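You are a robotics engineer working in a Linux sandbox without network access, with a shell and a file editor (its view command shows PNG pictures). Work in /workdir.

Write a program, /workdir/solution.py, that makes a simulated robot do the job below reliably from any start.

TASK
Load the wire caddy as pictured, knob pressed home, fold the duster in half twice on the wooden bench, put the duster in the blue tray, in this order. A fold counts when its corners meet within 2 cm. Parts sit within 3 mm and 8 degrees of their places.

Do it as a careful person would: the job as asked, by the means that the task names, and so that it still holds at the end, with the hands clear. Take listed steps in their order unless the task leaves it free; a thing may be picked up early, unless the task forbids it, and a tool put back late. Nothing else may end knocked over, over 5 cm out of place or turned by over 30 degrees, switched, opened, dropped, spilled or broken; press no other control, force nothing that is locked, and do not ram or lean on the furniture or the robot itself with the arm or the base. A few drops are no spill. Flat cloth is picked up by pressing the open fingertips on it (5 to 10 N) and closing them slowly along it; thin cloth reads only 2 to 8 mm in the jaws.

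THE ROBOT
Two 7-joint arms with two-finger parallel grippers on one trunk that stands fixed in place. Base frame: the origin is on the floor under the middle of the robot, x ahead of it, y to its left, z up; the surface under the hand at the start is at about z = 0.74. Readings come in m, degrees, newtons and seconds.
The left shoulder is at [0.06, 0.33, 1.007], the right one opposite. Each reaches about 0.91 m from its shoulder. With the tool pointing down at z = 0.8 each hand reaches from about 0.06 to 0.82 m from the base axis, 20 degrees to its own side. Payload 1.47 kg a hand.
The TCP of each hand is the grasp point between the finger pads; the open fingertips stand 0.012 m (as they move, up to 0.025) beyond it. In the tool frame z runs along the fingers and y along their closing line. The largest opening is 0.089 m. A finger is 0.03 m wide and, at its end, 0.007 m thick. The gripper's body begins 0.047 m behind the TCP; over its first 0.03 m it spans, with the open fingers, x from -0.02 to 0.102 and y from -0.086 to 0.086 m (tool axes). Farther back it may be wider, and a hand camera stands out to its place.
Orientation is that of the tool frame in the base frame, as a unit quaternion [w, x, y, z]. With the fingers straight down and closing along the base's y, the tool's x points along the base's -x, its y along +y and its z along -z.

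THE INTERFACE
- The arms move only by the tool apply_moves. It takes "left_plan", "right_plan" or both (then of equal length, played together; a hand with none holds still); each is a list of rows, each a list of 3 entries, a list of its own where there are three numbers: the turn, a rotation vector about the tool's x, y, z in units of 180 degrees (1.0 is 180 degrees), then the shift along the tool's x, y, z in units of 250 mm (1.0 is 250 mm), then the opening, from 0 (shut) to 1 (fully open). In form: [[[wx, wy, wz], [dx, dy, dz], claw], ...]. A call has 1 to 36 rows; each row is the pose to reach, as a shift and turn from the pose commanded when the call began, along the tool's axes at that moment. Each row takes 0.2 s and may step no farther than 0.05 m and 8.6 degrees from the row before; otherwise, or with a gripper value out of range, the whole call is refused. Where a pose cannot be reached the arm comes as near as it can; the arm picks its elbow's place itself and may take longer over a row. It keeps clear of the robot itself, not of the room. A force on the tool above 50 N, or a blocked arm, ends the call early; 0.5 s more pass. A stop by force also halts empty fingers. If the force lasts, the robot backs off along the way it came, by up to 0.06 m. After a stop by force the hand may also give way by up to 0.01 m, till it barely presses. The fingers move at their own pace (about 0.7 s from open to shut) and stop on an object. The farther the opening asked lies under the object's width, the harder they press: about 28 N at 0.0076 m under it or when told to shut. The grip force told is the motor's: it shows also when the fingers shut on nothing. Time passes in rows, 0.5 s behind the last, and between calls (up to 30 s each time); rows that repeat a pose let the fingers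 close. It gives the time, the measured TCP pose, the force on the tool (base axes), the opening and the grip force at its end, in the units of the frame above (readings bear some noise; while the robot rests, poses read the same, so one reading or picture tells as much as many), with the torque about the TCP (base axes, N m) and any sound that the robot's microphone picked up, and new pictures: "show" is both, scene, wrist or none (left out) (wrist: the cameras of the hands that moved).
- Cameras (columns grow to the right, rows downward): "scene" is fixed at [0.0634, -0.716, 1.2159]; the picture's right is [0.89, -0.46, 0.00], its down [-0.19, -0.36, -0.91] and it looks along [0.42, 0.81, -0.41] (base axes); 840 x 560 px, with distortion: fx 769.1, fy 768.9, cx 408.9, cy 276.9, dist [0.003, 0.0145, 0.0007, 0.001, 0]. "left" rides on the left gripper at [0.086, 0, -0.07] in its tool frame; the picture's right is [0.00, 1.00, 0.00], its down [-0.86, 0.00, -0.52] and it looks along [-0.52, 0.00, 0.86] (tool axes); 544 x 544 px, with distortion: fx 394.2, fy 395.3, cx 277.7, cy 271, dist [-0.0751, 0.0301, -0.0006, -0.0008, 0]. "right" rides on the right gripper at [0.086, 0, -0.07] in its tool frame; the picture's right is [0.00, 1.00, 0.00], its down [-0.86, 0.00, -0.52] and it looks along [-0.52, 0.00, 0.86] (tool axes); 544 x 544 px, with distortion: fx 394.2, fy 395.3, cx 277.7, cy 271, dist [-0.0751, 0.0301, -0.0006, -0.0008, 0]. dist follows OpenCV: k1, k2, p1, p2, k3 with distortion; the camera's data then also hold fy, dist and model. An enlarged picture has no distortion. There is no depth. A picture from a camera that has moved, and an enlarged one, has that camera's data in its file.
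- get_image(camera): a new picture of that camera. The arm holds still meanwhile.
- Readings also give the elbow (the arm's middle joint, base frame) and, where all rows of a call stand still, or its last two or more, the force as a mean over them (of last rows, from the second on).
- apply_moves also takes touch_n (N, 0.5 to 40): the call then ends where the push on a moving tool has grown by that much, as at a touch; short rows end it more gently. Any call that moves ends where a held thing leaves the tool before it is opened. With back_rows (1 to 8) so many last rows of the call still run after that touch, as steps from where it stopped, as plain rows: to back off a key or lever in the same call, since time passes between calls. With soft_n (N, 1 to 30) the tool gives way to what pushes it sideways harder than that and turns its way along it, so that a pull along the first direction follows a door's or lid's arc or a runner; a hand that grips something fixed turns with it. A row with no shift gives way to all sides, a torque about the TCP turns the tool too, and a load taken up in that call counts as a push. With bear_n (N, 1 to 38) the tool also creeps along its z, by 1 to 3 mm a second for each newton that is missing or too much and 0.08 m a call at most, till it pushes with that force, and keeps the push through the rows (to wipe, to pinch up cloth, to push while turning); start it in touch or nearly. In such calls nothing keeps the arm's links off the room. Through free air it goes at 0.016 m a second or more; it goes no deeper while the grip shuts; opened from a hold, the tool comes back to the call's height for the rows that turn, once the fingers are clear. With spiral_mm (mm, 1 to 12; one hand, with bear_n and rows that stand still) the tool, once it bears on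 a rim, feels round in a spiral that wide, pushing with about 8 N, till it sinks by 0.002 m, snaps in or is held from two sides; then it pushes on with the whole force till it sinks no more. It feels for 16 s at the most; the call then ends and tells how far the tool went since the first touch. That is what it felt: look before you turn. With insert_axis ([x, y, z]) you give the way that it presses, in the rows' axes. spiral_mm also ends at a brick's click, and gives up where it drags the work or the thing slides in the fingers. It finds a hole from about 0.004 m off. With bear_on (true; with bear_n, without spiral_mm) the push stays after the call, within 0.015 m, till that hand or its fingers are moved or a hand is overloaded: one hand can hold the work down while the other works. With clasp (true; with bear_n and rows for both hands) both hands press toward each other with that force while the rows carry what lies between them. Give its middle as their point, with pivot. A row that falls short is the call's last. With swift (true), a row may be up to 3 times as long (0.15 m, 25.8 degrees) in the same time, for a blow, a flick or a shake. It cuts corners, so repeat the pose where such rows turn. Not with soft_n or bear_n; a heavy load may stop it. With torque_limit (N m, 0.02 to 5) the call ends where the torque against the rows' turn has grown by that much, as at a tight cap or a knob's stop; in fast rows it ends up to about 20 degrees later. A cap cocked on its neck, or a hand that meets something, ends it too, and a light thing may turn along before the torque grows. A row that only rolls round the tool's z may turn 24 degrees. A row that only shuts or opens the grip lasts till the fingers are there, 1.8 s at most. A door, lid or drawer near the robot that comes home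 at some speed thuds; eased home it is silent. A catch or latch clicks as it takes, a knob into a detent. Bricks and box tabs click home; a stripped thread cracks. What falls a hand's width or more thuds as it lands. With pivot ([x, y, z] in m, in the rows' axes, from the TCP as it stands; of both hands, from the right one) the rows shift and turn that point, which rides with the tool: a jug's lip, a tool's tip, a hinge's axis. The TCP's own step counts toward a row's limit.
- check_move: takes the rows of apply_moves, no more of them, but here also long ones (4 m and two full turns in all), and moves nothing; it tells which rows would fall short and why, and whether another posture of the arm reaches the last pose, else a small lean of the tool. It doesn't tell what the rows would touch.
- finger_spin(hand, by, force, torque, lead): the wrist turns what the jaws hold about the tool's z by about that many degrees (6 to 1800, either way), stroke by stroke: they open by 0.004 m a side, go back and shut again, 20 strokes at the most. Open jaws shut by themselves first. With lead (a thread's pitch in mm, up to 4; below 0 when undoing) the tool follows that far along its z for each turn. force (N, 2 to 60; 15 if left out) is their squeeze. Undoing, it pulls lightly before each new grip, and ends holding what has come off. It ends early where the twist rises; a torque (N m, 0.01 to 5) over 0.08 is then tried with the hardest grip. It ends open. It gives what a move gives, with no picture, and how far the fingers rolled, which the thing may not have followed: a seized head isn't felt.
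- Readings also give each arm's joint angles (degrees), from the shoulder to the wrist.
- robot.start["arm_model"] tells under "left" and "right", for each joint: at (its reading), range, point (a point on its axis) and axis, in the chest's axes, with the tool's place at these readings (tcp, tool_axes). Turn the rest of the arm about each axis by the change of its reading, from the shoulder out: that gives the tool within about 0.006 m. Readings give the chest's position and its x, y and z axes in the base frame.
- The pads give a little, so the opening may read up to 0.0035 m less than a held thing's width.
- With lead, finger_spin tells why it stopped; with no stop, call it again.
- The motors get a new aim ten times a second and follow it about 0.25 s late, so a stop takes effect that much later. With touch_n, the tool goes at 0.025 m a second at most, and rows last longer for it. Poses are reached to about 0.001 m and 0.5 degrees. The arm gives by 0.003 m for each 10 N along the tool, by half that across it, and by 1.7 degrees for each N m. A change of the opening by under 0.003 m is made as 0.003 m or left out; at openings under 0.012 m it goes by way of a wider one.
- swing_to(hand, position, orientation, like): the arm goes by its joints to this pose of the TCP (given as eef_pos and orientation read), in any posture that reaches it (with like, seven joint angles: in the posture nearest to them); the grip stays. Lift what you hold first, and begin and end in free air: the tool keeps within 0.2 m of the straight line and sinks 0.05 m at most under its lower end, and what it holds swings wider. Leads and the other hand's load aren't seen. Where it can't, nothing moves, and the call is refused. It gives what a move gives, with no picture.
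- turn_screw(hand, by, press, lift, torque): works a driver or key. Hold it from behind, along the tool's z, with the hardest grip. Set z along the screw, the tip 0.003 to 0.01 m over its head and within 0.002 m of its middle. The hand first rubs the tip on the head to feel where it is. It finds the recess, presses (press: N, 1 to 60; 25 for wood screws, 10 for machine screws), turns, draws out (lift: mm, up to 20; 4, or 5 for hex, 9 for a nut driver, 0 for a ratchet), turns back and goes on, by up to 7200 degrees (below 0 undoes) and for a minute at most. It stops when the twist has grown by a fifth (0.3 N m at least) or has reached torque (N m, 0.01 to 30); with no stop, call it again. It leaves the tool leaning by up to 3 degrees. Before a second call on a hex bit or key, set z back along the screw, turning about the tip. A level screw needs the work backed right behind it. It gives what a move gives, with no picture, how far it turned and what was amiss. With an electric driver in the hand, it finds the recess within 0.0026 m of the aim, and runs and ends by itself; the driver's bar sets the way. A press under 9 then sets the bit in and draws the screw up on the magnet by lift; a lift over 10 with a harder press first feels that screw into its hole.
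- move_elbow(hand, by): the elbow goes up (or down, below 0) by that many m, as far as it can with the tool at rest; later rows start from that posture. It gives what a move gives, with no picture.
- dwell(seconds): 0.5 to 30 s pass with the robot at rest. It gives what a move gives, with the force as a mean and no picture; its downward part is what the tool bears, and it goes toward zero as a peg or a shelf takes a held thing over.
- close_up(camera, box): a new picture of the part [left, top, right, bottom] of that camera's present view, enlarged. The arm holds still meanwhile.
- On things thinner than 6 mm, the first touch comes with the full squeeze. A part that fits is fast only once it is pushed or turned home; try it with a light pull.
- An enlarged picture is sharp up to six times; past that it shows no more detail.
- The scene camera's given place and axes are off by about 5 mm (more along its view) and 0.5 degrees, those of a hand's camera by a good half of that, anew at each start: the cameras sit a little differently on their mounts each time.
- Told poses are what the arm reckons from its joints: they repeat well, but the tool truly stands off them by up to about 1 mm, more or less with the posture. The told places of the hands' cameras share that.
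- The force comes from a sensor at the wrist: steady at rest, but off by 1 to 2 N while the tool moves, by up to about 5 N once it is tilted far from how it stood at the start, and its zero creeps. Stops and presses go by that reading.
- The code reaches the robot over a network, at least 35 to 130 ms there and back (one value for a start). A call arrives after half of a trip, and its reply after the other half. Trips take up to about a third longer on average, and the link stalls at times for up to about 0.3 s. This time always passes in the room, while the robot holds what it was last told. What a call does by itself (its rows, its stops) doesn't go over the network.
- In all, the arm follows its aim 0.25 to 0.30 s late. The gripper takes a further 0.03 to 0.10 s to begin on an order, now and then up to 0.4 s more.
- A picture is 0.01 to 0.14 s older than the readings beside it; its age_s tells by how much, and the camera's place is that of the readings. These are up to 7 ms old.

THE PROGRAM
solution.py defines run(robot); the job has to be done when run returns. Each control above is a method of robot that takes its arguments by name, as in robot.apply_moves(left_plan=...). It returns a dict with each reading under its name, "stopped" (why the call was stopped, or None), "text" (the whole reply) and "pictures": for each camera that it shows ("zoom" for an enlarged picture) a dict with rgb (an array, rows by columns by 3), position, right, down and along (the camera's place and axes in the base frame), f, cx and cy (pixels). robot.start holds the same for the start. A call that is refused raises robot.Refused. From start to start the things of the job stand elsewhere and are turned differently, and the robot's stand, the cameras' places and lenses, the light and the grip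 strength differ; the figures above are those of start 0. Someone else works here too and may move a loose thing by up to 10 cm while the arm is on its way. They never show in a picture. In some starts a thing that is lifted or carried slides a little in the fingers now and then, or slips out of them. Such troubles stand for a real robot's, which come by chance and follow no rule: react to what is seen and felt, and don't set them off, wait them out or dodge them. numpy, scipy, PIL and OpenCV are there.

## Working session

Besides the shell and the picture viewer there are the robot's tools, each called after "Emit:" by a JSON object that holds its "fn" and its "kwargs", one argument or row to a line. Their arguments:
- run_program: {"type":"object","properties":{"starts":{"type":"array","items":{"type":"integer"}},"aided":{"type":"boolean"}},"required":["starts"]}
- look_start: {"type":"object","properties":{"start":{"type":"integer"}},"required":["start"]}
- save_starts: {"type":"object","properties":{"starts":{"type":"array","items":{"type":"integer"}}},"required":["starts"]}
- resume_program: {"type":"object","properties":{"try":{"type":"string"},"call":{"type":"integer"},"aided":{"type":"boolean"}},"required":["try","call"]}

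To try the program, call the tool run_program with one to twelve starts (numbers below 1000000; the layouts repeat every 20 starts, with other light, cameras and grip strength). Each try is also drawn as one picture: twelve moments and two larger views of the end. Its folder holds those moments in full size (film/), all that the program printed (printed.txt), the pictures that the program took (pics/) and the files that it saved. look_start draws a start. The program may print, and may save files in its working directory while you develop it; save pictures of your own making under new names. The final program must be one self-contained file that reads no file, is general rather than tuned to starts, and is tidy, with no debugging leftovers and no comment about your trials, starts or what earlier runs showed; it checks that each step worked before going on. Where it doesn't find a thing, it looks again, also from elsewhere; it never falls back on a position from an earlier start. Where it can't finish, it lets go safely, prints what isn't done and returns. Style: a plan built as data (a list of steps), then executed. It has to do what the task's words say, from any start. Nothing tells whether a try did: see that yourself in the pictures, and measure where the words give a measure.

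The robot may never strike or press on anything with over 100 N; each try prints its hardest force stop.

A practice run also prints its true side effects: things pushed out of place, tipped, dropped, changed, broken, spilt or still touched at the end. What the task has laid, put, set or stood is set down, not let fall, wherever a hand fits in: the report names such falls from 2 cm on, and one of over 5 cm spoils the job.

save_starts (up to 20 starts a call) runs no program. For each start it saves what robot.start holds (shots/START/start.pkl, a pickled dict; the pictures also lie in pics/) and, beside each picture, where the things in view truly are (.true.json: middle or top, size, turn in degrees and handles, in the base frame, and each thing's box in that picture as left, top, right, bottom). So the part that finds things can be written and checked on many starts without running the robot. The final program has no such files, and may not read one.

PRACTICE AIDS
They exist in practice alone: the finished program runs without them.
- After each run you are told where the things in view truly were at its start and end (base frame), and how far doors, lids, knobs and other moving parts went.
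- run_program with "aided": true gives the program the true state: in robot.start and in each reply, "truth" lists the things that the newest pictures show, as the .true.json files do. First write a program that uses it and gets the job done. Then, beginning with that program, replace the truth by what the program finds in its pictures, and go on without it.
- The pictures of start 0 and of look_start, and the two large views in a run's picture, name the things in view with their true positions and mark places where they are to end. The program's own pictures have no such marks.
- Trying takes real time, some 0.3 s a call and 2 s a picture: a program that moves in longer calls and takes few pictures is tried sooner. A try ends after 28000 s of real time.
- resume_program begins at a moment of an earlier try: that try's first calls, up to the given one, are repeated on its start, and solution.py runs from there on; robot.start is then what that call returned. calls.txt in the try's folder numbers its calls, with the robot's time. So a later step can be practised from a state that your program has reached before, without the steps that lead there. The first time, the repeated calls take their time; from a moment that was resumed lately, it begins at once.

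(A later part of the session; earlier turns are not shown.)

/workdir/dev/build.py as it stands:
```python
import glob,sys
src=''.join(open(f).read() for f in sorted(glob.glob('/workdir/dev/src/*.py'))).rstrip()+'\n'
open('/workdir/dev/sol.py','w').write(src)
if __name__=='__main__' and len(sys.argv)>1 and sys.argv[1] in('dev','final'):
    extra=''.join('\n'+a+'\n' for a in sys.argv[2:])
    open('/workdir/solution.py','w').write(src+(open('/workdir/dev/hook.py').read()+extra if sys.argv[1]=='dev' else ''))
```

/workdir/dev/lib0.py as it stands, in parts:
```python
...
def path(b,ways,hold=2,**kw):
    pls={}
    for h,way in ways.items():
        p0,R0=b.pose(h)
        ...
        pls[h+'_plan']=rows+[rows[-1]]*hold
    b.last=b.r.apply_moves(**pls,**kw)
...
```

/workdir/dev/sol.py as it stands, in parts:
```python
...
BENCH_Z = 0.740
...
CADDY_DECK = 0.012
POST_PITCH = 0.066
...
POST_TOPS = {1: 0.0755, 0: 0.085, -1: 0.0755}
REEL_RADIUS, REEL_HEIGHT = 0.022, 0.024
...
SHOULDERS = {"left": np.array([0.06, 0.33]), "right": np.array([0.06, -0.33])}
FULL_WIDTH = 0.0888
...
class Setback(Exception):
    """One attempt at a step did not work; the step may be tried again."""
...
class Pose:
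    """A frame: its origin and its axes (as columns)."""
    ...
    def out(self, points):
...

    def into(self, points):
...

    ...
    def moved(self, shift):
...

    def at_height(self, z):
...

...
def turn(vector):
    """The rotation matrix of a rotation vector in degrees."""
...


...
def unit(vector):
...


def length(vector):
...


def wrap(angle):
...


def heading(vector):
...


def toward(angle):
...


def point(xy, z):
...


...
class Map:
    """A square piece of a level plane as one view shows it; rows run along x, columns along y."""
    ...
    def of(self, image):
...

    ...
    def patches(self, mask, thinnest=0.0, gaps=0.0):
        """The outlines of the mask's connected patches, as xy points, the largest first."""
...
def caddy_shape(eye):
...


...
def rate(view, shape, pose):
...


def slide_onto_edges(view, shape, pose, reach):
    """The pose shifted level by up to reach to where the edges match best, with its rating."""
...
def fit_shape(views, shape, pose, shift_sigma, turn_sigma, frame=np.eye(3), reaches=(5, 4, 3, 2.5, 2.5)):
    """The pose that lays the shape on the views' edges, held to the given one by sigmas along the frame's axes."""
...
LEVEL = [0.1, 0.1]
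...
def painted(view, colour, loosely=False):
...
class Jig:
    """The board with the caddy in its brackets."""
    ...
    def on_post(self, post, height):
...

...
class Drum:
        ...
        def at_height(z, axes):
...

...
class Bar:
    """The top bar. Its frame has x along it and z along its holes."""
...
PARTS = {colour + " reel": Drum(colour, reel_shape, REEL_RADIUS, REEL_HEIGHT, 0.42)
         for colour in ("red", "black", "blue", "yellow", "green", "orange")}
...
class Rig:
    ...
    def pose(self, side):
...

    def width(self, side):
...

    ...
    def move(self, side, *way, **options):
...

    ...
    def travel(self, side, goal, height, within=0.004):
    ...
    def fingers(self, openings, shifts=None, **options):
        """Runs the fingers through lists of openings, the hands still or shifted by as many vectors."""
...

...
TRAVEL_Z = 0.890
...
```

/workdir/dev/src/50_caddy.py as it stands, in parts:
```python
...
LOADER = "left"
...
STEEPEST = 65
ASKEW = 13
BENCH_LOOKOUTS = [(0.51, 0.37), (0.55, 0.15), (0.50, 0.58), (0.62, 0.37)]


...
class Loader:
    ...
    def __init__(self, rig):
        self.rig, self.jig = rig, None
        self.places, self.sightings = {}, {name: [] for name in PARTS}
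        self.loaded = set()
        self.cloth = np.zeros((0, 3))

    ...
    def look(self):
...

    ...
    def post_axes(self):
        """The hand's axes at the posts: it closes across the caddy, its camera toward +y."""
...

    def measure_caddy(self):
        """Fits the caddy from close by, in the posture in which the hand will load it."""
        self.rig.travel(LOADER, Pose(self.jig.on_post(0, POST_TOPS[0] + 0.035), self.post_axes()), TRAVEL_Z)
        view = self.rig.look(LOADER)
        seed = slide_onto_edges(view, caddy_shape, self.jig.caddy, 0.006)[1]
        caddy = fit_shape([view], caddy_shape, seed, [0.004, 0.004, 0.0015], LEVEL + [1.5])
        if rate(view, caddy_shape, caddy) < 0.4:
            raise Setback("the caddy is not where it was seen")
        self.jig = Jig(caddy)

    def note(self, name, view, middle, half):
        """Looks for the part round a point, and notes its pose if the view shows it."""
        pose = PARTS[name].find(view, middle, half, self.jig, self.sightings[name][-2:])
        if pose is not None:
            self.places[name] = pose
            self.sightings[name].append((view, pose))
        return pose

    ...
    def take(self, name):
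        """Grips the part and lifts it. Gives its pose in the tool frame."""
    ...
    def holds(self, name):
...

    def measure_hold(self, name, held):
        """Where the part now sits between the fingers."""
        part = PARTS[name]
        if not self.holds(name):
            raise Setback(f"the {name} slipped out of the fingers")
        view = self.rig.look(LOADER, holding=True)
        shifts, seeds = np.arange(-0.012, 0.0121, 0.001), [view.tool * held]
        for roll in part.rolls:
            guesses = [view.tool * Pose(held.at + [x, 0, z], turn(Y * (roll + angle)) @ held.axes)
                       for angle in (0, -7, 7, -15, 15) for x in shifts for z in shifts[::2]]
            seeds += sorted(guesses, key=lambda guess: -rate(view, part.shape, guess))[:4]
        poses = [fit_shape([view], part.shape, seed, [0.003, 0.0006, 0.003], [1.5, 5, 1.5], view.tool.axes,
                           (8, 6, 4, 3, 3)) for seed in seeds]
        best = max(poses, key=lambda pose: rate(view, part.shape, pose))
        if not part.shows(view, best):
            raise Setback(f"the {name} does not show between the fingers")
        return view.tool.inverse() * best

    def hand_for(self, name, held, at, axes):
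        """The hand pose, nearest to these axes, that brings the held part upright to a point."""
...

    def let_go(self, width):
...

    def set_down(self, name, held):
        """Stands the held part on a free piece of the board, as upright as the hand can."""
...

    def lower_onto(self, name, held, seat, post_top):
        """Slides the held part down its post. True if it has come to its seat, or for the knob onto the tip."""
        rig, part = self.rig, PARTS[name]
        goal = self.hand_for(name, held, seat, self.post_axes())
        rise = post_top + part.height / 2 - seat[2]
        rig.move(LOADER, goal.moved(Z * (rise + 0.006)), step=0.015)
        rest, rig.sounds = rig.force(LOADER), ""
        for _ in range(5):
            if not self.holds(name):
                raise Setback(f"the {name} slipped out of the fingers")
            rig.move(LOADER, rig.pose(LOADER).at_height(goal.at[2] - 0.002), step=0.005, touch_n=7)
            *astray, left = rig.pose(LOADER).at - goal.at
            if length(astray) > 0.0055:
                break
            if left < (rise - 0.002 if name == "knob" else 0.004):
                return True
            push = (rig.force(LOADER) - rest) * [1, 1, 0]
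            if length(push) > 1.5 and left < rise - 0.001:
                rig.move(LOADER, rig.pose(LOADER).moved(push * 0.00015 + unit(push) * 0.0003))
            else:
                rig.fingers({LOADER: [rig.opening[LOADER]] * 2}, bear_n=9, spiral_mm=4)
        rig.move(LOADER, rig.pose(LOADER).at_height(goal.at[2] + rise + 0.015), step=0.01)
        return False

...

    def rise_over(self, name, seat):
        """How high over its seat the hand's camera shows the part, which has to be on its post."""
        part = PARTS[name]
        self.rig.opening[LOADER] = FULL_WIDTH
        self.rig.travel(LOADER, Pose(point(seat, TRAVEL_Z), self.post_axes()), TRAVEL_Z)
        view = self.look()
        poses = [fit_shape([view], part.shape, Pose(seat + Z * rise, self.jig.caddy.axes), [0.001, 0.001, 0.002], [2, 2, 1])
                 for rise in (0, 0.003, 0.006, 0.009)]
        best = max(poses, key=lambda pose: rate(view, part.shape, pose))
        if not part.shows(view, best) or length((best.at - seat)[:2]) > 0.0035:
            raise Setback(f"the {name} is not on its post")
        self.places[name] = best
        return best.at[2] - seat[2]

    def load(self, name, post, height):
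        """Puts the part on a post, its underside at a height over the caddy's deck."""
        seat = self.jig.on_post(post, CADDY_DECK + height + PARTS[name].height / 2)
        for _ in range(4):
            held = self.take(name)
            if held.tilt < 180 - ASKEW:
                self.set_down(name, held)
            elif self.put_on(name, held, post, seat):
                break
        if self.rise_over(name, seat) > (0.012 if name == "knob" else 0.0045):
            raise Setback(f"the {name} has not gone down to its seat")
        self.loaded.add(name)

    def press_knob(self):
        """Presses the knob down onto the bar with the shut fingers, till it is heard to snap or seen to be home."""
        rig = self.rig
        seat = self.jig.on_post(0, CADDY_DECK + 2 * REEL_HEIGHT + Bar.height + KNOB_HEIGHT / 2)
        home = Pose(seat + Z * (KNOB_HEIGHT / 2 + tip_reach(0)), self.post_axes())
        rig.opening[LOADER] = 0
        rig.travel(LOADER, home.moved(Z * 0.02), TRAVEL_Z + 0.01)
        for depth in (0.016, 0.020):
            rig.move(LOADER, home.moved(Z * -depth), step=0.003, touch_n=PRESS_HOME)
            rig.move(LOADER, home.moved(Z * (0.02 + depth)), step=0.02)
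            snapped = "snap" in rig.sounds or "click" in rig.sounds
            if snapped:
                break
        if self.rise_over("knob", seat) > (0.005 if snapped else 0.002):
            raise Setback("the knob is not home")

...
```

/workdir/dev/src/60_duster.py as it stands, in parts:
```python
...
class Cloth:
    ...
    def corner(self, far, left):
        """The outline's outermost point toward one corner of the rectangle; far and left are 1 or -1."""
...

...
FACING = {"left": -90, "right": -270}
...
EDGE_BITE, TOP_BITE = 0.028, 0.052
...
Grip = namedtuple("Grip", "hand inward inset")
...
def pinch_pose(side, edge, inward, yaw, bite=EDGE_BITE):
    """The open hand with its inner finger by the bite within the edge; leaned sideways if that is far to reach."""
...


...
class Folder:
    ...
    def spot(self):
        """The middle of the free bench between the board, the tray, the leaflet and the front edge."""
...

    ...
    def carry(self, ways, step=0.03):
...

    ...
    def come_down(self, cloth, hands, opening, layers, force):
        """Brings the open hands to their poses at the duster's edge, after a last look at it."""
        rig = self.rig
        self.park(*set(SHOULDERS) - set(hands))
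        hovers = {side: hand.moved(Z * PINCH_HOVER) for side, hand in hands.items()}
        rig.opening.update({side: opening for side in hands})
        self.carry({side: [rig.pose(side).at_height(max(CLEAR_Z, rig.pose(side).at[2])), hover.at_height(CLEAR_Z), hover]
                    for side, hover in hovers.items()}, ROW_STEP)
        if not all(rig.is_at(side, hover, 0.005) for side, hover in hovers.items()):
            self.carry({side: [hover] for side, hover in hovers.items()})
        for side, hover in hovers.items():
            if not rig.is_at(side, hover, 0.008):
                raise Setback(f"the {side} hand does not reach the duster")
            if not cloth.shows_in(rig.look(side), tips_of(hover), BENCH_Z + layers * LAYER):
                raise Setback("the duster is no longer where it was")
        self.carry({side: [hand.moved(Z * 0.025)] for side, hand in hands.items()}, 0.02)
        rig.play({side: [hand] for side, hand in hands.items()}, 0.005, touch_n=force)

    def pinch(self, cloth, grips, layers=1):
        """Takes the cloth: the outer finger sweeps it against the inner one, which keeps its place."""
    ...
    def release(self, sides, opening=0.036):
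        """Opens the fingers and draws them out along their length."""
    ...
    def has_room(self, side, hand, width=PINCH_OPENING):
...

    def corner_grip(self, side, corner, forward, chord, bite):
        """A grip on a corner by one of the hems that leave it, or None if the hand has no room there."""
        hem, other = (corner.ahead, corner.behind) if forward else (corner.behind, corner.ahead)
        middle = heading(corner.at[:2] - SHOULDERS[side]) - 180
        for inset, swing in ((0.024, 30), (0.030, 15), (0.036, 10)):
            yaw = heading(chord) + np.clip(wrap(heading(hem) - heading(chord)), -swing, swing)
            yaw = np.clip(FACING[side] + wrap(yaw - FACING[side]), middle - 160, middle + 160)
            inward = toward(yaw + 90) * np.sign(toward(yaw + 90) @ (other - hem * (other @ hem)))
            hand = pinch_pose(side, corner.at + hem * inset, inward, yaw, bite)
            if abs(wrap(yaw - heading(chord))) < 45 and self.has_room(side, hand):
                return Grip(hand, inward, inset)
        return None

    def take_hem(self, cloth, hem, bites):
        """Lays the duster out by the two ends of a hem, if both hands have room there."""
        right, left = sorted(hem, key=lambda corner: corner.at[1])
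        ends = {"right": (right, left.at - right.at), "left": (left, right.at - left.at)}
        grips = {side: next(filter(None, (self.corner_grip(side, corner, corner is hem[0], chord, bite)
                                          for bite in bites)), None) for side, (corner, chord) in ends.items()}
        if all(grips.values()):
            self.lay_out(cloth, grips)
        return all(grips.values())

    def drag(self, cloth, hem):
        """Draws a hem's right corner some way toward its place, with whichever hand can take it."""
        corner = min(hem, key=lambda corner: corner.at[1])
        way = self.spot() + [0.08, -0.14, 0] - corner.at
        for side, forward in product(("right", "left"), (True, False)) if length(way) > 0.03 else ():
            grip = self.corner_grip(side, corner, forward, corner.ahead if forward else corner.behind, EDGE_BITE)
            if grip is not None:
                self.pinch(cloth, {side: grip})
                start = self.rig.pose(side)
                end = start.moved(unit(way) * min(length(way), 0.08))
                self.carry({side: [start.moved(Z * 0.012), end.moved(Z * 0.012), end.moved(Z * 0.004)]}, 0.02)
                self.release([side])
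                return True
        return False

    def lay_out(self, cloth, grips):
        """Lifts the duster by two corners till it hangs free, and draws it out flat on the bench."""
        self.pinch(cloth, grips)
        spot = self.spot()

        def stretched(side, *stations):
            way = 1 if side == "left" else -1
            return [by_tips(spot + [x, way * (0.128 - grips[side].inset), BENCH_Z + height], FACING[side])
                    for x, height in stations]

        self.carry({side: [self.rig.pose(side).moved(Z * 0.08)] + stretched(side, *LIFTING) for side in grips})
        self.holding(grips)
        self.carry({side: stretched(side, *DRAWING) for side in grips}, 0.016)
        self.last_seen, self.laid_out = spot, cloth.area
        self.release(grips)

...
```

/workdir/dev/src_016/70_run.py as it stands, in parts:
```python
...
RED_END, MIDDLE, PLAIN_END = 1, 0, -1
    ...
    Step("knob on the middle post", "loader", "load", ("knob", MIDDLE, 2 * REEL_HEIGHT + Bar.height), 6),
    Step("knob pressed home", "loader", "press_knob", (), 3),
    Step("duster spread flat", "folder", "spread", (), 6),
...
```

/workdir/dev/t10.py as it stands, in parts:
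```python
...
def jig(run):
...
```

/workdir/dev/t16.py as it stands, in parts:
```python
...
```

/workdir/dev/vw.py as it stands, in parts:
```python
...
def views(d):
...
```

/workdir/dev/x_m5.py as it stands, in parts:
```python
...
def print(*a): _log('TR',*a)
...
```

View /workdir/tmp/b.png

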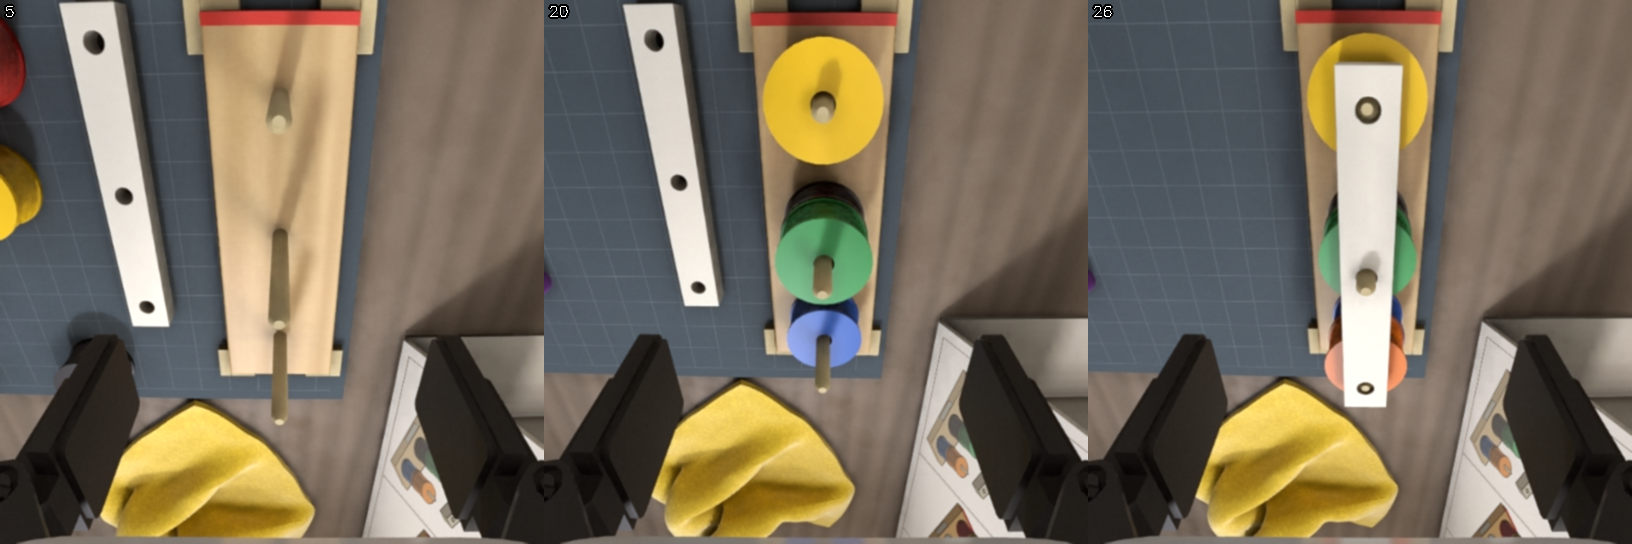

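View /workdir/tmp/a.png

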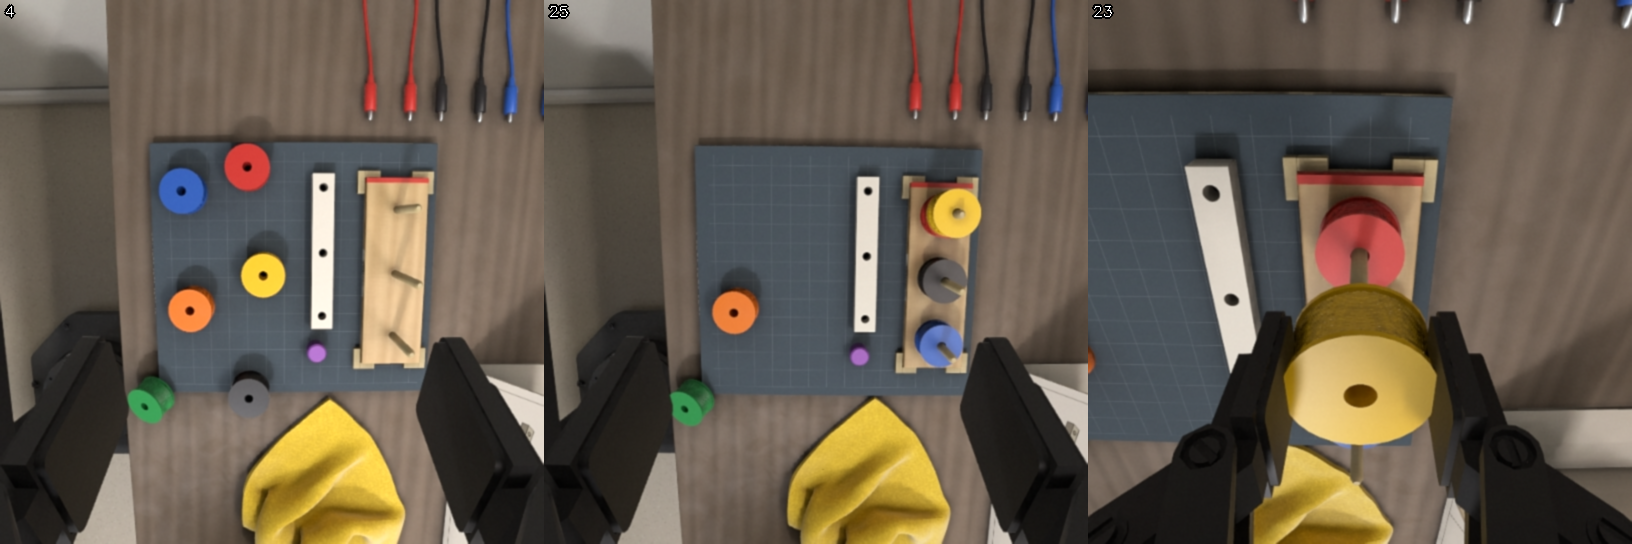

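```bash
cd /workdir/dev; cat > t17.py <<'E'
from t10 import *
import re,sys
ORDER=[("red reel",1,0),("black reel",0,0),("blue reel",-1,0),("yellow reel",1,.024),("green reel",0,.024),("orange reel",-1,.024),("top bar",0,.048)]
rng=np.random.default_rng(0)
for d in sorted(glob.glob('/workdir/runs/041_*')):
    run=d.split('/')[-1]; V=views(run); J=jig(run); out=[]
    log=open(d+'/log.txt').read()
    done=[(float(t),n) for t,n in re.findall(r'([\d.]+) load (\w+ \w+) ->',log)]
    for n in V.ns:
        v=V[n]
        if length(v.tool.at-point(J.on_post(0,0),TRAVEL_Z))>0.004 or v.meta['width'] is None: continue
        T=[t for t in v.truth if t['name']=='wire caddy']
        if not T: continue
        L=[nm for t,nm in done if t<=v.meta['t']+0.06]
        seats={nm:X*p*POST_PITCH+Z*(CADDY_DECK+h+PARTS[nm].height/2) for nm,p,h in ORDER if nm in L}
        def shape(eye):
            parts=[PARTS[nm].shape(eye-s)+[s,0*s] for nm,s in seats.items()]
            return np.concatenate([caddy_shape(eye)]+parts)
        t0=time.time()
        off=Pose(np.r_[rng.uniform(-.012,.012,2),0],turn(Z*rng.uniform(-3,3)))
        seeds=[slide_onto_edges(v,shape,J.caddy*off*Pose([0,0,0],turn(Z*k)),0.015) for k in (-3,-1.5,0,1.5,3)]
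        seed=max(seeds,key=lambda s:s[0])[1]
        c=fit_shape([v],shape,seed,[0.004,0.004,0.0003],LEVEL+[1.5])
        out.append('V%d/%d %s h%.1f t%s r%.2f %.1fs'%(n,len(seats),np.round((c.at-J.caddy.at)[:2]*1000,1),heading(c.axes[:,0])-heading(J.caddy.axes[:,0]),np.round((np.array(T[0]['centre'])-J.caddy.at)[:2]*1000),rate(v,shape,c),time.time()-t0))
    print(run[-3:],' | '.join(out[:5]))
E
python3 t17.py
```

```text
280 V11/2 [-0.3 -0.1] h0.1 t[-0. -2.] r0.74 0.5s | V20/5 [0.3 0.5] h0.4 t[-0. -2.] r0.57 0.9s | V26/7 [0.1 0.2] h-0.0 t[-0. -1.] r0.41 1.3s | V29/7 [0.  0.2] h-0.2 t[-0. -1.] r0.41 1.2s | V30/7 [-0.9  0.6] h1.1 t[ 1. -1.] r0.31 1.2s
281 V11/2 [-0.4 -0.6] h0.2 t[-1.  1.] r0.71 0.5s | V21/5 [-0.3 -0.4] h-0.2 t[0. 1.] r0.55 0.9s | V29/7 [0.2 0.2] h-0.1 t[0. 1.] r0.43 1.1s | V36/7 [0.1 0.2] h-0.1 t[0. 1.] r0.42 1.4s | V37/7 [1.  0.5] h-0.0 t[0. 1.] r0.41 1.5s
282 V11/2 [-0.6 -0.6] h-0.1 t[-0. -1.] r0.71 0.6s
283 V28/1 [-1.9  5.7] h1.0 t[-2.  7.] r0.78 0.3s | V45/1 [-1.9  6.1] h1.0 t[-2.  7.] r0.78 0.3s | V62/1 [-2.   6.5] h1.0 t[-2.  7.] r0.77 0.3s | V79/1 [-1.5  6.2] h1.0 t[-2.  7.] r0.77 0.3s | V84/1 [-1.4  5.9] h1.0 t[-2.  7.] r0.75 0.4s
284 V11/2 [0.2 0.5] h0.2 t[-0. -1.] r0.72 0.4s | V21/5 [ 0.2 -0.4] h-0.8 t[-0. -1.] r0.50 0.8s | V27/7 [-1.4  0.1] h0.9 t[-0.  0.] r0.31 1.1s | V31/7 [-0.3 -0. ] h-0.0 t[-0. -1.] r0.41 1.0s | V32/7 [0.3 0.3] h-0.0 t[-0.  0.] r0.41 1.0s
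285 V11/2 [0.1 0.3] h-0.1 t[0. 0.] r0.71 0.5s | V25/5 [ 0.1 -0.2] h-0.2 t[0. 0.] r0.57 0.8s | V31/7 [0.2 0.3] h-0.1 t[0. 0.] r0.41 1.0s | V34/7 [ 3.  -0.5] h-2.8 t[0. 0.] r0.25 0.8s | V35/7 [0.5 0.1] h-0.1 t[1. 0.] r0.41 0.9s
286 V11/2 [-0.5  0. ] h0.2 t[-1. -1.] r0.70 0.3s | V20/5 [-0.1 -0.1] h-0.1 t[ 0. -1.] r0.56 0.5s | V26/7 [ 0.1 -0.3] h0.1 t[ 0. -1.] r0.41 0.9s | V30/7 [-0.7 -0.6] h-0.0 t[-1. -1.] r0.41 1.1s | V31/7 [ 0.5 -0.4] h0.0 t[ 0. -1.] r0.41 1.0s
287 V13/2 [-0.2 -0.3] h0.1 t[-0. -1.] r0.70 0.4s | V22/5 [ 0.3 -0.1] h0.2 t[-0.  1.] r0.56 0.8s | V28/7 [ 0.1 -0.1] h0.1 t[-0.  1.] r0.42 0.8s | V32/7 [ 3.8 -8. ] h-2.9 t[-0.  1.] r0.17 1.1s | V33/7 [0.5 0.7] h-0.1 t[1. 1.] r0.41 0.8s
288 V15/2 [0.3 0.6] h-0.0 t[-0. -1.] r0.70 0.4s | V24/5 [ 0.3 -0.2] h0.3 t[-0. -1.] r0.57 0.9s | V30/7 [ 0.3 -0.1] h0.1 t[-0. -1.] r0.43 1.0s | V35/7 [ 0.7 -3. ] h-0.5 t[-0. -0.] r0.33 0.9s | V36/7 [1.  0.3] h0.1 t[-0. -0.] r0.41 1.0s
289 V11/2 [-0.1  0.2] h0.2 t[ 1. -1.] r0.74 0.4s | V22/5 [ 0.5 -0.1] h-0.3 t[ 1. -1.] r0.57 0.8s | V29/7 [0.1 0.6] h-0.2 t[1. 0.] r0.43 0.8s | V32/7 [0.  0.4] h-0.1 t[1. 0.] r0.42 0.8s | V33/7 [3.5 0.8] h-2.3 t[2. 0.] r0.25 0.9s
290 V13/2 [-0.2  0.1] h-0.1 t[ 1. -1.] r0.71 0.4s | V23/5 [-0.5  0.1] h-0.6 t[ 1. -1.] r0.58 0.7s | V29/7 [2.2 0.4] h-2.5 t[1. 0.] r0.25 1.0s | V32/7 [0.1 0.7] h-0.3 t[1. 0.] r0.42 0.9s | V33/7 [0.6 0.6] h-0.2 t[2. 0.] r0.42 1.0s
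291 V13/2 [ 0.6 -0.7] h0.1 t[-0. -1.] r0.71 0.4s | V24/5 [-0.3 -2.8] h0.9 t[-0. -1.] r0.40 0.7s | V33/7 [0.1 0.2] h-0.1 t[-0.  1.] r0.40 0.9s | V36/7 [ 2.7 -0.5] h-2.4 t[-0.  0.] r0.25 0.9s | V37/7 [ 0.7 -1.9] h0.3 t[1. 0.] r0.35 1.1s
```

```bash
cd /workdir/runs; for d in 0{14,16,18,19,20,21,22,23,24,25,26,27,28,29,30,41}_start*; do [ -f $d/log.txt ] && awk -v d=$d '/=== STEP/{step=$4" "$5} /measure_hold/{n=0; s=""} /touch_n.: 7/{n++; s=s" "$6} /spiral_mm/{s=s" SP"} /lower_onto.*->/{ if(n>1) print d, step, s, $NF; n=0; s=""}' $d/log.txt; done 2>/dev/null | grep -v '041_start28[23]' | tail -60
```

```text
014_start40 orange reel  819.9 SP 820.3 820.2 820.2 SP 820.3 False
014_start40 orange reel  857.9 SP 819.6 True
014_start40 top bar  865.1 SP 840.0 True
014_start40 knob on  865.1 SP 855.8 True
014_start41 top bar  861.7 SP 839.2 True
016_start71 orange reel  852.3 SP 814.4 True
016_start71 orange reel  854.1 SP 816.0 True
016_start71 top bar  862.4 SP 840.0 True
016_start71 knob on  864.2 SP 856.8 True
030_start143 top bar  861.2 SP 837.9 True
030_start143 knob on  865.9 SP 863.4 SP 861.7 SP 852.4 True
030_start170 knob on  864.7 SP 855.1 True
041_start286 knob on  866.9 SP 857.3 True
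```

```bash
cd /workdir/dev; cp -r src src_041; python3 - <<'E'
import re
p='src/50_caddy.py'; s=open(p).read()
def rep(a,b):
    global s
    assert s.count(a)==1,(s.count(a),a)
    s=s.replace(a,b)
rep('''ASKEW = 13
''','''ASKEW = 13
NEAR_SEAT = 0.009
''')
rep('''        self.loaded = set()
''','''        self.loaded, self.unsure = {}, False
''')
a=s.index('    def measure_caddy(self):'); b=s.index('    def note(self')
s=s[:a]+'''    def laden_shape(self, eye):
        """The edges of the caddy and of the parts that have been put on it."""
        return np.concatenate([caddy_shape(eye)] + [PARTS[name].shape(eye - at) + [at, 0 * at]
                                                    for name, at in self.loaded.items()])

    def measure_caddy(self):
        """Fits the caddy from close by, in the posture in which the hand will load it."""
        self.rig.opening[LOADER] = FULL_WIDTH
        self.rig.travel(LOADER, Pose(self.jig.on_post(0, POST_TOPS[0] + 0.035), self.post_axes()), TRAVEL_Z)
        view, shape, caddy = self.rig.look(LOADER), self.laden_shape, self.jig.caddy
        for reach in (0.015, 0.004):
            seeds = [slide_onto_edges(view, shape, caddy * Pose(np.zeros(3), turn(Z * angle)), reach)[1]
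                     .at_height(self.jig.caddy.at[2]) for angle in (-2, 0, 2)]
            caddy = max((fit_shape([view], shape, seed, [0.004, 0.004, 0.0015], LEVEL + [1.5]) for seed in seeds),
                        key=lambda pose: rate(view, shape, pose))
        if rate(view, shape, caddy) < (0.3 if self.loaded else 0.4):
            raise Setback("the caddy is not where it was seen")
        self.jig, self.unsure = Jig(caddy), False

    def seat(self, name, post, height):
        """Where the part's middle belongs; the caddy is measured anew if it may have been pushed."""
        if self.unsure:
            self.measure_caddy()
        return self.jig.on_post(post, CADDY_DECK + height + PARTS[name].height / 2)

'''+s[b:]
a=s.index('    def lower_onto('); b=s.index('    def rise_over(')
s=s[:a]+'''    def lower_onto(self, name, held, seat, post_top, may_feel):
        """Slides the held part down its post. True if it has come to its seat, or for the knob onto the tip."""
        rig, part = self.rig, PARTS[name]
        goal = self.hand_for(name, held, seat, self.post_axes())
        rise = post_top + part.height / 2 - seat[2]
        rig.move(LOADER, goal.moved(Z * (rise + 0.006)), step=0.015)
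        rig.sounds = ""
        for feel in (may_feel, False):
            self.keep_hold(name)
            rig.move(LOADER, rig.pose(LOADER).at_height(goal.at[2] - 0.002), step=0.005, touch_n=7)
            self.keep_hold(name)
            *astray, left = rig.pose(LOADER).at - goal.at
            if left < NEAR_SEAT and length(astray) < max(0.0055, (rise - left) / 3):
                return True
            if not feel or left < rise - 0.004:
                break
            self.unsure = True
            rig.fingers({LOADER: [rig.opening[LOADER]] * 2}, bear_n=9, spiral_mm=4)
        rig.move(LOADER, rig.pose(LOADER).at_height(goal.at[2] + rise + 0.015), step=0.01)
        return False

    def put_on(self, name, held, post, seat):
        """Carries the held part to its post and leaves it there. False if it had to be set down again."""
        part = PARTS[name]
        post_top = self.jig.on_post(post, POST_TOPS[post])[2]
        over = point(seat, self.jig.on_post(0, POST_TOPS[0])[2] + 0.022 + part.height / 2)
        self.rig.travel(LOADER, self.hand_for(name, held, over, self.post_axes()), TRAVEL_Z)
        for may_feel in (False, True, True):
            held = self.measure_hold(name, held)
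            if held.tilt < 180 - ASKEW:
                break
            if self.lower_onto(name, held, seat, post_top, may_feel):
                self.let_go(part.width)
                return True
        self.set_down(name, held)
        return False

'''+s[b:]
a=s.index('    def load(self'); b=s.index('        home = Pose(seat')
s=s[:a]+'''    def load(self, name, post, height):
        """Puts the part on a post, its underside at a height over the caddy's deck."""
        for _ in range(4):
            seat, held = self.seat(name, post, height), self.take(name)
            if held.tilt < 180 - ASKEW:
                self.set_down(name, held)
            elif self.put_on(name, held, post, seat):
                break
        seat = self.seat(name, post, height)
        if self.rise_over(name, seat) > (0.012 if name == "knob" else 0.0045):
            raise Setback(f"the {name} has not gone down to its seat")
        self.loaded[name] = self.jig.caddy.into(seat)

    def press_knob(self, post, height):
        """Presses the knob down onto the bar with the shut fingers, till it is heard to snap or seen to be home."""
        rig, seat = self.rig, self.seat("knob", post, height)
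'''+s[b:]
rep('''    def measure_hold(self, name, held):
        """Where the part now sits between the fingers."""
        part = PARTS[name]
        if not self.holds(name):
            raise Setback(f"the {name} slipped out of the fingers")
''','''    def keep_hold(self, name):
        if not self.holds(name):
            raise Setback(f"the {name} slipped out of the fingers")

    def measure_hold(self, name, held):
        """Where the part now sits between the fingers."""
        part = PARTS[name]
        self.keep_hold(name)
''')
rep('''        rig = self.rig
        if rig.width(LOADER) > rig.opening''','''        rig, self.unsure = self.rig, True
        if rig.width(LOADER) > rig.opening''')
open(p,'w').write(s)

p='src/70_run.py'; s=open(p).read()
rep('''"press_knob", (), 3)''','''"press_knob", (MIDDLE, 2 * REEL_HEIGHT + Bar.height), 3)''')
open(p,'w').write(s)

p='src/60_duster.py'; s=open(p).read()
a=s.index('    def corner_grip('); b=s.index('    def take_hem(')
s=s[:a]+'''    def corner_grip(self, side, corner, forward, bite, chord=None):
        """A grip on a corner by one of the hems that leave it, or None if the hand has no room there.

        With a chord to the other hand's corner, the hand has to be able to turn from there to face that hand.
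        """
        hem, other = (corner.ahead, corner.behind) if forward else (corner.behind, corner.ahead)
        middle = heading(corner.at[:2] - SHOULDERS[side]) - 180
        facing, aim = (middle, heading(hem)) if chord is None else (FACING[side], heading(chord))
        for inset, swing in ((0.024, 30), (0.030, 15), (0.036, 10)):
            yaw = aim + np.clip(wrap(heading(hem) - aim), -swing, swing)
            yaw = np.clip(facing + wrap(yaw - facing), middle - 160, middle + 160)
            inward = toward(yaw + 90) * np.sign(toward(yaw + 90) @ (other - hem * (other @ hem)))
            hand = pinch_pose(side, corner.at + hem * inset, inward, yaw, bite)
            if abs(wrap(yaw - aim)) < 45 and self.has_room(side, hand):
                return Grip(hand, inward, inset)
        return None

'''+s[b:]
rep("self.corner_grip(side, corner, corner is hem[0], chord, bite)","self.corner_grip(side, corner, corner is hem[0], bite, chord)")
rep("self.corner_grip(side, corner, forward, corner.ahead if forward else corner.behind, EDGE_BITE)","self.corner_grip(side, corner, forward, EDGE_BITE)")
open(p,'w').write(s)
E
python3 build.py dev; python3 t16.py 041_start287 35; sed -n '/def take(self/,/def holds/p' src/50_caddy.py | head -5; sed -n '92,110p' ../runs/041_start291/log.txt | cut -c1-240
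```

```text
hem [0.70597638 0.06869328 0.        ] [0.63216853 0.29987975 0.        ]
    right [0.709 0.088 0.771] 78.0 [10.  2. -0.] [0.0467 1.     0.0031]
    right [0.712 0.092 0.771] 93.0 [ 9.  4. -0.] [ 0.0623  1.     -0.0064]
    right [0.715 0.097 0.771] 98.0 [ 8.  5. -0.] [ 0.071   1.     -0.0114]
    left [0.645 0.278 0.771] -45.0 [-3.  3.  0.] [0.     1.     0.0012]
take False
    right [0.708 0.09  0.771] 66.0 [10.  0. -0.] [0.0393 1.     0.0033]
    right [0.711 0.095 0.771] 66.0 [10.  0. -0.] [0.0442 1.     0.0033]
    right [0.713 0.101 0.771] 66.0 [10.  0. -0.] [0.049  1.     0.0013]
    right [0.686 0.089 0.771] 147.0 [ -1. -10.   0.] [ 1.18e-02  1.00e+00 -5.00e-04]
    right [0.681 0.092 0.771] 147.0 [ -1. -10.   0.] [0.0097 1.     0.0038]
    right [0.676 0.095 0.771] 147.0 [ -1. -10.   0.] [0.0076 1.     0.0098]
    left [0.71  0.093 0.771] 66.0 [ 2.  4. -0.] [ 0.      1.     -0.0039]
    left [0.712 0.099 0.771] 66.0 [ 2.  4. -0.] [ 0.      1.     -0.0049]
    left [0.714 0.103 0.771] 66.0 [ 4.  2. -0.] [ 0.      1.     -0.0048]
    left [0.689 0.087 0.771] 147.0 [ 3. -2.  0.] [ 0.      1.     -0.0071]
    left [0.684 0.09  0.771] 147.0 [ 3. -2.  0.] [ 0.      1.     -0.0071]
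    left [0.679 0.093 0.771] 147.0 [ 3. -2.  0.] [ 0.      1.     -0.0049]
drag False
    def take(self, name):
        """Grips the part and lifts it. Gives its pose in the tool frame."""
        part, rig = PARTS[name], self.rig
        rig.opening[LOADER] = FULL_WIDTH
        grip = self.best_grip(name, self.locate(name))
  91.9 find blue V14 (428.7 379.4 764.3 h-0.1 l-0.3,0.1) err [0.7 0.4 1.3] tilt 0 r0.87
  91.9 best_grip blue reel -> <428.7 379.4 779.6 y-90 l0.0,0.0>
  93.9    mv l <428.5 379.3 811.3 y-90 l0.2,0.2> F[0.5, -0.2, 0.3] w58.0 J-17,-1,9  
  95.9    mv l <429.4 379.7 779.1 y-90 l-0.3,-0.2> F[0.3, 0.2, 0.1] w58.0 J-17,3,9 {'touch_n': 5} 
  98.1    fg l <429.5 379.7 779.3 y-90 l-0.3,-0.2> F[0.3, -0.1, 0.0] w41.5 J-17,3,9  
 100.0    mv l <428.9 379.3 890.5 y-90 l-0.3,-0.2> F[0.1, 0.3, -0.2] w41.5 J-16,-12,8  
 100.0 take blue reel -> <-0.3 -0.0 15.0 y-90 l0.2,0.1>
 100.7    mv l <438.1 372.0 889.5 y-90 l-0.2,0.0> F[0.1, -0.3, -0.6] w31.2 J-16,-11,9  stopped in row 1 (left hand): the held thing left the tool; the commanded pose is now the  heard:thud
 100.7 !! put_on SETBACK the left hand was stopped on its way (stopped in row 1 (left hand): the held thing left the tool; the commanded pose is now the measured one)
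 102.3    fg l <438.1 371.9 889.3 y-90 l-0.2,-0.2> F[0.3, -0.3, 0.0] w45.1 J-16,-11,9  
 103.5    mv l <438.1 371.8 919.8 y-90 l-0.2,-0.2> F[0.3, -0.2, -0.1] w45.1 J-15,-14,9  
 103.5 !! FAILED Setback('the left hand was stopped on its way (stopped in row 1 (left hand): the held thing left the tool; the commanded pose is now the measured one)')
 103.5 === STEP blue reel at the plain end real 199
 105.3    mv l <520.2 301.5 1068.6 y-90 l22.9,-0.0> F[0.3, 0.0, 0.1] w88.8 J-10,0,25  
 105.3 find blue V15 (428.6 379.4 763.0 h0.0 l0.6,1.2) err [-0.4  0.4 -0. ] tilt 0 r0.86
 105.3 find yellow V15 (508.1 294.4 763.0 h0.0 l-2.8,0.4) err [ 0.1 -0.6  0. ] tilt 0 r0.93
 105.3 find green V15 (414.7 198.7 763.1 h-0.0 l-0.3,0.3) err [-0.3 -0.3  0.1] tilt 0 r0.87
 105.3 find orange V15 (381.5 306.9 760.2 h-0.1 l0.9,-24.6) err [-0.5 -0.1  0.2] tilt 26 r0.83
 105.3 find white V15 (578.3 361.0 758.0 h98.6 l-0.6,0.0) err [ 0.3 -0.   0. ] tilt 0 r0.94
```

```bash
cd /workdir/dev; python3 - <<'E'
import json,glob,numpy as np
seen={}
for f in sorted(glob.glob('/workdir/shots/*/pics/*.true.json')+glob.glob('/workdir/shots/*/*.true.json')+glob.glob('/workdir/pics/**/*.true.json',recursive=True)):
    T=json.load(open(f)); T=T if isinstance(T,list) else T.get('things',T)
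    k=f.split('/')[3]
    for t in T:
        if t['name'] in('wire caddy leaflet','wire caddy'): seen.setdefault(k,{})[t['name']]=t
for k,v in seen.items():
    if len(v)==2:
        l=v['wire caddy leaflet']; print(k,np.round(np.array(l['centre'])-v['wire caddy']['centre'],3),l['size'],l['yaw'],l.get('tilt'))
E
python3 - <<'E'
import sys; sys.path.insert(0,'/workdir/dev')
from t10 import *
for run,n in (('041_start287',35),('041_start280',32),('041_start288',39),('041_start284',35),('041_start283',4),('041_start286',34)):
    try: v=views(run)[n]
    except Exception as e: print(e); continue
    J=jig(run)
    plan=Map(v,J.caddy.at+[0.1,-0.25,0],0.3,BENCH_Z,0.002)
    m=plan.of(painted(v,'white'))>0.5
    P=plan.patches(m,0.02,0.01)
    P=[p for p in P if p[:,0].min()>J.caddy.at[0]]
    if P: print(run,'foot behind caddy',P[0][:,0].min()-J.caddy.at[0],P[0][:,1].min()-J.caddy.at[1],P[0][:,1].max()-J.caddy.at[1],[ (np.round(np.array(t['centre'])-J.caddy.at,3),t['size']) for t in v.truth if 'leaflet' in t['name']])
E
```

```text
0 [ 0.18  -0.293  0.08 ] [0.42, 0.193, 0.265] -89.0 0
10 [ 0.169 -0.279  0.08 ] [0.42, 0.193, 0.265] -91.0 0
11 [ 0.165 -0.28   0.08 ] [0.42, 0.193, 0.265] -90.0 0
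12 [ 0.163 -0.255  0.08 ] [0.42, 0.193, 0.265] -91.0 0
15 [ 0.167 -0.222  0.08 ] [0.42, 0.193, 0.265] -93.0 0
16 [ 0.172 -0.289  0.08 ] [0.42, 0.193, 0.265] -91.0 0
19 [ 0.166 -0.289  0.08 ] [0.42, 0.193, 0.265] -92.0 0
2 [ 0.179 -0.32   0.08 ] [0.42, 0.193, 0.265] -91.0 0
4 [ 0.176 -0.279  0.08 ] [0.42, 0.193, 0.265] -89.0 0
6 [ 0.171 -0.276  0.08 ] [0.42, 0.193, 0.265] -93.0 0
9 [ 0.178 -0.304  0.08 ] [0.42, 0.193, 0.265] -90.0 0
041_start287 foot behind caddy 0.03600000000000003 -0.418 -0.382 []
041_start280 foot behind caddy 0.03400000000000003 -0.13599999999999995 -0.10399999999999998 []
041_start288 foot behind caddy 0.06999999999999995 -0.45799999999999996 -0.27999999999999997 [(array([ 0.161, -0.266,  0.123]), [0.42, 0.193, 0.265])]
041_start284 foot behind caddy 0.08599999999999997 -0.434 -0.27999999999999997 [(array([ 0.176, -0.28 ,  0.123]), [0.42, 0.193, 0.265])]
041_start283 foot behind caddy 0.03400000000000003 -0.33599999999999997 -0.236 []
041_start286 foot behind caddy 0.06800000000000006 -0.45599999999999996 -0.282 [(array([ 0.171, -0.277,  0.123]), [0.42, 0.193, 0.265])]
```

```bash
cd /workdir/dev; python3 - <<'E'
p='src/60_duster.py'; s=open(p).read()
def rep(a,b):
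    global s
    assert s.count(a)==1,(s.count(a),a)
    s=s.replace(a,b)
a=s.index('    def corner_grip('); b=s.index('    def lay_out(')
s=s[:a]+'''    def hem_grip(self, side, corner, hem, inset, yaw, bite):
        """A grip by one of the hems that leave a corner, or None if the hand has no room there."""
        inward = toward(yaw + 90) * np.sign(toward(yaw + 90) @ np.cross(Z, hem) * np.cross(hem, corner.ahead + corner.behind)[2])
        hand = pinch_pose(side, corner.at + hem * inset, inward, yaw, bite)
        return Grip(hand, inward, inset) if self.has_room(side, hand) else None

    def corner_grip(self, side, corner, hem, chord, bites):
        """A grip on a corner from which the hand can turn to face the other one along the chord."""
        middle = heading(corner.at[:2] - SHOULDERS[side]) - 180
        for bite, (inset, swing) in product(bites, ((0.024, 30), (0.030, 15), (0.036, 10))):
            yaw = heading(chord) + np.clip(wrap(heading(hem) - heading(chord)), -swing, swing)
            yaw = np.clip(FACING[side] + wrap(yaw - FACING[side]), middle - 160, middle + 160)
            grip = self.hem_grip(side, corner, hem, inset, yaw, bite)
            if grip is not None and abs(wrap(yaw - heading(chord))) < 45:
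                return grip
        return None

    def take_hem(self, cloth, hem, bites):
        """Lays the duster out by the two ends of a hem, if both hands have room there."""
        first, second = hem
        ends = sorted([(first, first.ahead, second.at - first.at), (second, second.behind, first.at - second.at)],
                      key=lambda end: end[0].at[1])
        grips = {side: self.corner_grip(side, *end, bites) for side, end in zip(("right", "left"), ends)}
        if all(grips.values()):
            self.lay_out(cloth, grips)
        return all(grips.values())

    def drag(self, cloth, hem):
        """Draws a hem's right corner some way toward its place, with whichever hand can take it."""
        corner = min(hem, key=lambda corner: corner.at[1])
        way = self.spot() + [0.08, -0.14, 0] - corner.at
        choices = product((0.024, 0.036, 0.050, 0.065), ("right", "left"), (corner.ahead, corner.behind))
        for inset, side, edge in choices if length(way) > 0.03 else ():
            grip = self.hem_grip(side, corner, edge, inset, heading(edge), EDGE_BITE)
            if grip is not None:
                self.pinch(cloth, {side: grip})
                start = self.rig.pose(side)
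                end = start.moved(unit(way) * min(length(way), 0.08))
                self.carry({side: [start.moved(Z * 0.012), end.moved(Z * 0.012), end.moved(Z * 0.004)]}, 0.02)
                self.release([side])
                return True
        return False

'''+s[b:]
rep('''        inward = toward(yaw + 90) * np.sign(toward(yaw + 90) @ np.cross(Z, hem) * np.cross(hem, corner.ahead + corner.behind)[2])
''','''        inward = toward(yaw + 90) * np.sign(np.cross(hem, corner.ahead + corner.behind)[2])
''')
open(p,'w').write(s)
E
python3 build.py dev; python3 t16.py 041_start287 35; python3 t16.py 041_start280 32;  python3 t16.py 041_start290 35; grep 'corner_grip' ../runs/041_start280/log.txt
```

```text
hem [0.70597638 0.06869328 0.        ] [0.63216853 0.29987975 0.        ]
    right [0.709 0.088 0.771] 78.0 [10.  2. -0.] [0.0467 1.     0.0031]
    right [0.712 0.092 0.771] 93.0 [ 9.  4. -0.] [ 0.0623  1.     -0.0064]
    right [0.715 0.097 0.771] 98.0 [ 8.  5. -0.] [ 0.071   1.     -0.0114]
    left [0.645 0.278 0.771] -45.0 [-3.  3.  0.] [0.     1.     0.0012]
take False
    right [0.708 0.09  0.771] 66.0 [10.  0. -0.] [0.0393 1.     0.0033]
    right [0.686 0.089 0.771] 147.0 [ -1. -10.   0.] [ 1.18e-02  1.00e+00 -5.00e-04]
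    left [0.71  0.093 0.771] 66.0 [ 2.  4. -0.] [ 0.      1.     -0.0039]
    left [0.689 0.087 0.771] 147.0 [ 3. -2.  0.] [ 0.      1.     -0.0071]
    right [0.713 0.101 0.771] 66.0 [10.  0. -0.] [0.049  1.     0.0013]
    right [0.676 0.095 0.771] 147.0 [ -1. -10.   0.] [0.0076 1.     0.0098]
    left [0.714 0.103 0.771] 66.0 [ 4.  2. -0.] [ 0.      1.     -0.0048]
    left [0.679 0.093 0.771] 147.0 [ 3. -2.  0.] [ 0.      1.     -0.0049]
    right [0.719 0.114 0.771] 66.0 [10.  0. -0.] [ 0.0605  1.     -0.0048]
    right [0.664 0.103 0.771] 147.0 [ -1. -10.   0.] [0.0028 1.     0.0175]
DRAG
hem [0.55333325 0.06823064 0.        ] [0.48305408 0.30093804 0.        ]
    right [0.558 0.091 0.771] 77.0 [ 1.  4. -0.] [0.    1.    0.003]
    left [0.496 0.28  0.771] -43.0 [-3.  3.  0.] [0.     1.     0.0012]
LAY
take True
    right [0.559 0.092 0.771] 63.0 [ 2.  4. -0.] [0.     1.     0.0012]
DRAG
hem [0.48305408 0.30093804 0.        ] [0.40850747 0.06935285 0.        ]
    right [0.408 0.094 0.771] 102.0 [ 1. -4.  0.] [0.     1.     0.1095]
    left [0.469 0.28  0.771] -138.0 [-3. -3.  0.] [ 0.      1.     -0.0058]
    left [0.466 0.277 0.771] -123.0 [-2. -3.  0.] [0.     1.     0.0062]
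LAY
take True
    right [0.433 0.073 0.771] -6.0 [ 4. -0.  0.] [0.     1.     0.1167]
DRAG
hem [0.54938859 0.04938925 0.        ] [0.48717306 0.28449187 0.        ]
    right [0.553 0.073 0.771] 75.0 [ 1.  4. -0.] [0.     1.     0.0044]
    left [0.497 0.262 0.771] -51.0 [-3.  3.  0.] [ 0.      1.     -0.0058]
    left [0.5   0.258 0.771] -60.0 [-2.  3.  0.] [ 0.      1.     -0.0058]
    left [0.504 0.254 0.771] -65.0 [-2.  4.  0.] [ 0.      1.     -0.0058]
take False
    right [0.553 0.074 0.771] 67.0 [ 2.  4. -0.] [0.     1.     0.0049]
DRAG
 231.9 corner_grip right -> [<557.9 91.3 770.9 y77 l0.9,3.9> [-0.9736, 0.2284, 0.0] 0.024]
 231.9 corner_grip left -> [<496.4 280.2 770.9 y-43 l-2.9,2.7> [-0.6846, -0.729, -0.0] 0.024]
```

```bash
cd /workdir/runs; grep -l 'left the tool' 0[2-4]*/log.txt | wc -l; grep -h 'FAILED' 03[0-9]*/log.txt 04*/log.txt | sed 's/^ *[0-9.]* //' | cut -c1-90 | sort | uniq -c | sort -rn | head -30; ls -d 03[0-9]* 04* | wc -l
```

```text
13
     17 !! FAILED Setback('the duster does not lie flat')
     16 !! FAILED Undone('the duster does not lie flat')
     10 !! FAILED Undone('the first fold is not even')
      6 !! FAILED Setback('the upper half of the duster reaches beyond the lower one')
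      6 !! FAILED Setback('the right hand does not reach [ 0.4  -0.11  0.83]')
      5 !! FAILED Setback('the yellow reel is not on its post')
      5 !! FAILED Setback('the black reel is not on its post')
      4 !! FAILED Setback('the left hand does not reach [0.83 0.41 0.82]')
      4 !! FAILED Setback('the blue reel slipped out of the fingers')
      3 !! FAILED Undone('the upper half of the duster reaches beyond the lower one')
      3 !! FAILED Setback('the yellow reel slipped out of the fingers')
      3 !! FAILED Setback('the red reel slipped out of the fingers')
      2 !! FAILED Undone('a layer of the duster has slipped out of the fingers')
      2 !! FAILED Setback('the top bar slipped out of the fingers')
      2 !! FAILED Setback('the orange reel slipped out of the fingers')
      2 !! FAILED Setback('the knob is no longer where it was')
      2 !! FAILED Setback('the fingers did not close on the red reel')
      2 !! FAILED Setback('the duster is not in the fingers')
      2 !! FAILED Setback('the duster is no longer where it was')
      1 !! FAILED Undone('the second fold is not even')
      1 !! FAILED Setback('the yellow reel has not gone down to its seat')
      1 !! FAILED Setback('the second fold is not even')
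      1 !! FAILED Setback('the left hand was stopped on its way (stopped in row 4 (left hand): the
      1 !! FAILED Setback('the left hand was stopped on its way (stopped in row 2 (left hand): the
      1 !! FAILED Setback('the left hand was stopped on its way (stopped in row 1 (left hand): the
      1 !! FAILED Setback('the knob is not on its post')
      1 !! FAILED Setback('the hands were stopped (stopped in row 26 (left hand): the force on the
      1 !! FAILED Setback('the fingers met something beside the red reel')
      1 !! FAILED Setback('the fingers did not close on the top bar')
      1 !! FAILED Setback('the fingers did not close on the black reel')
73
```

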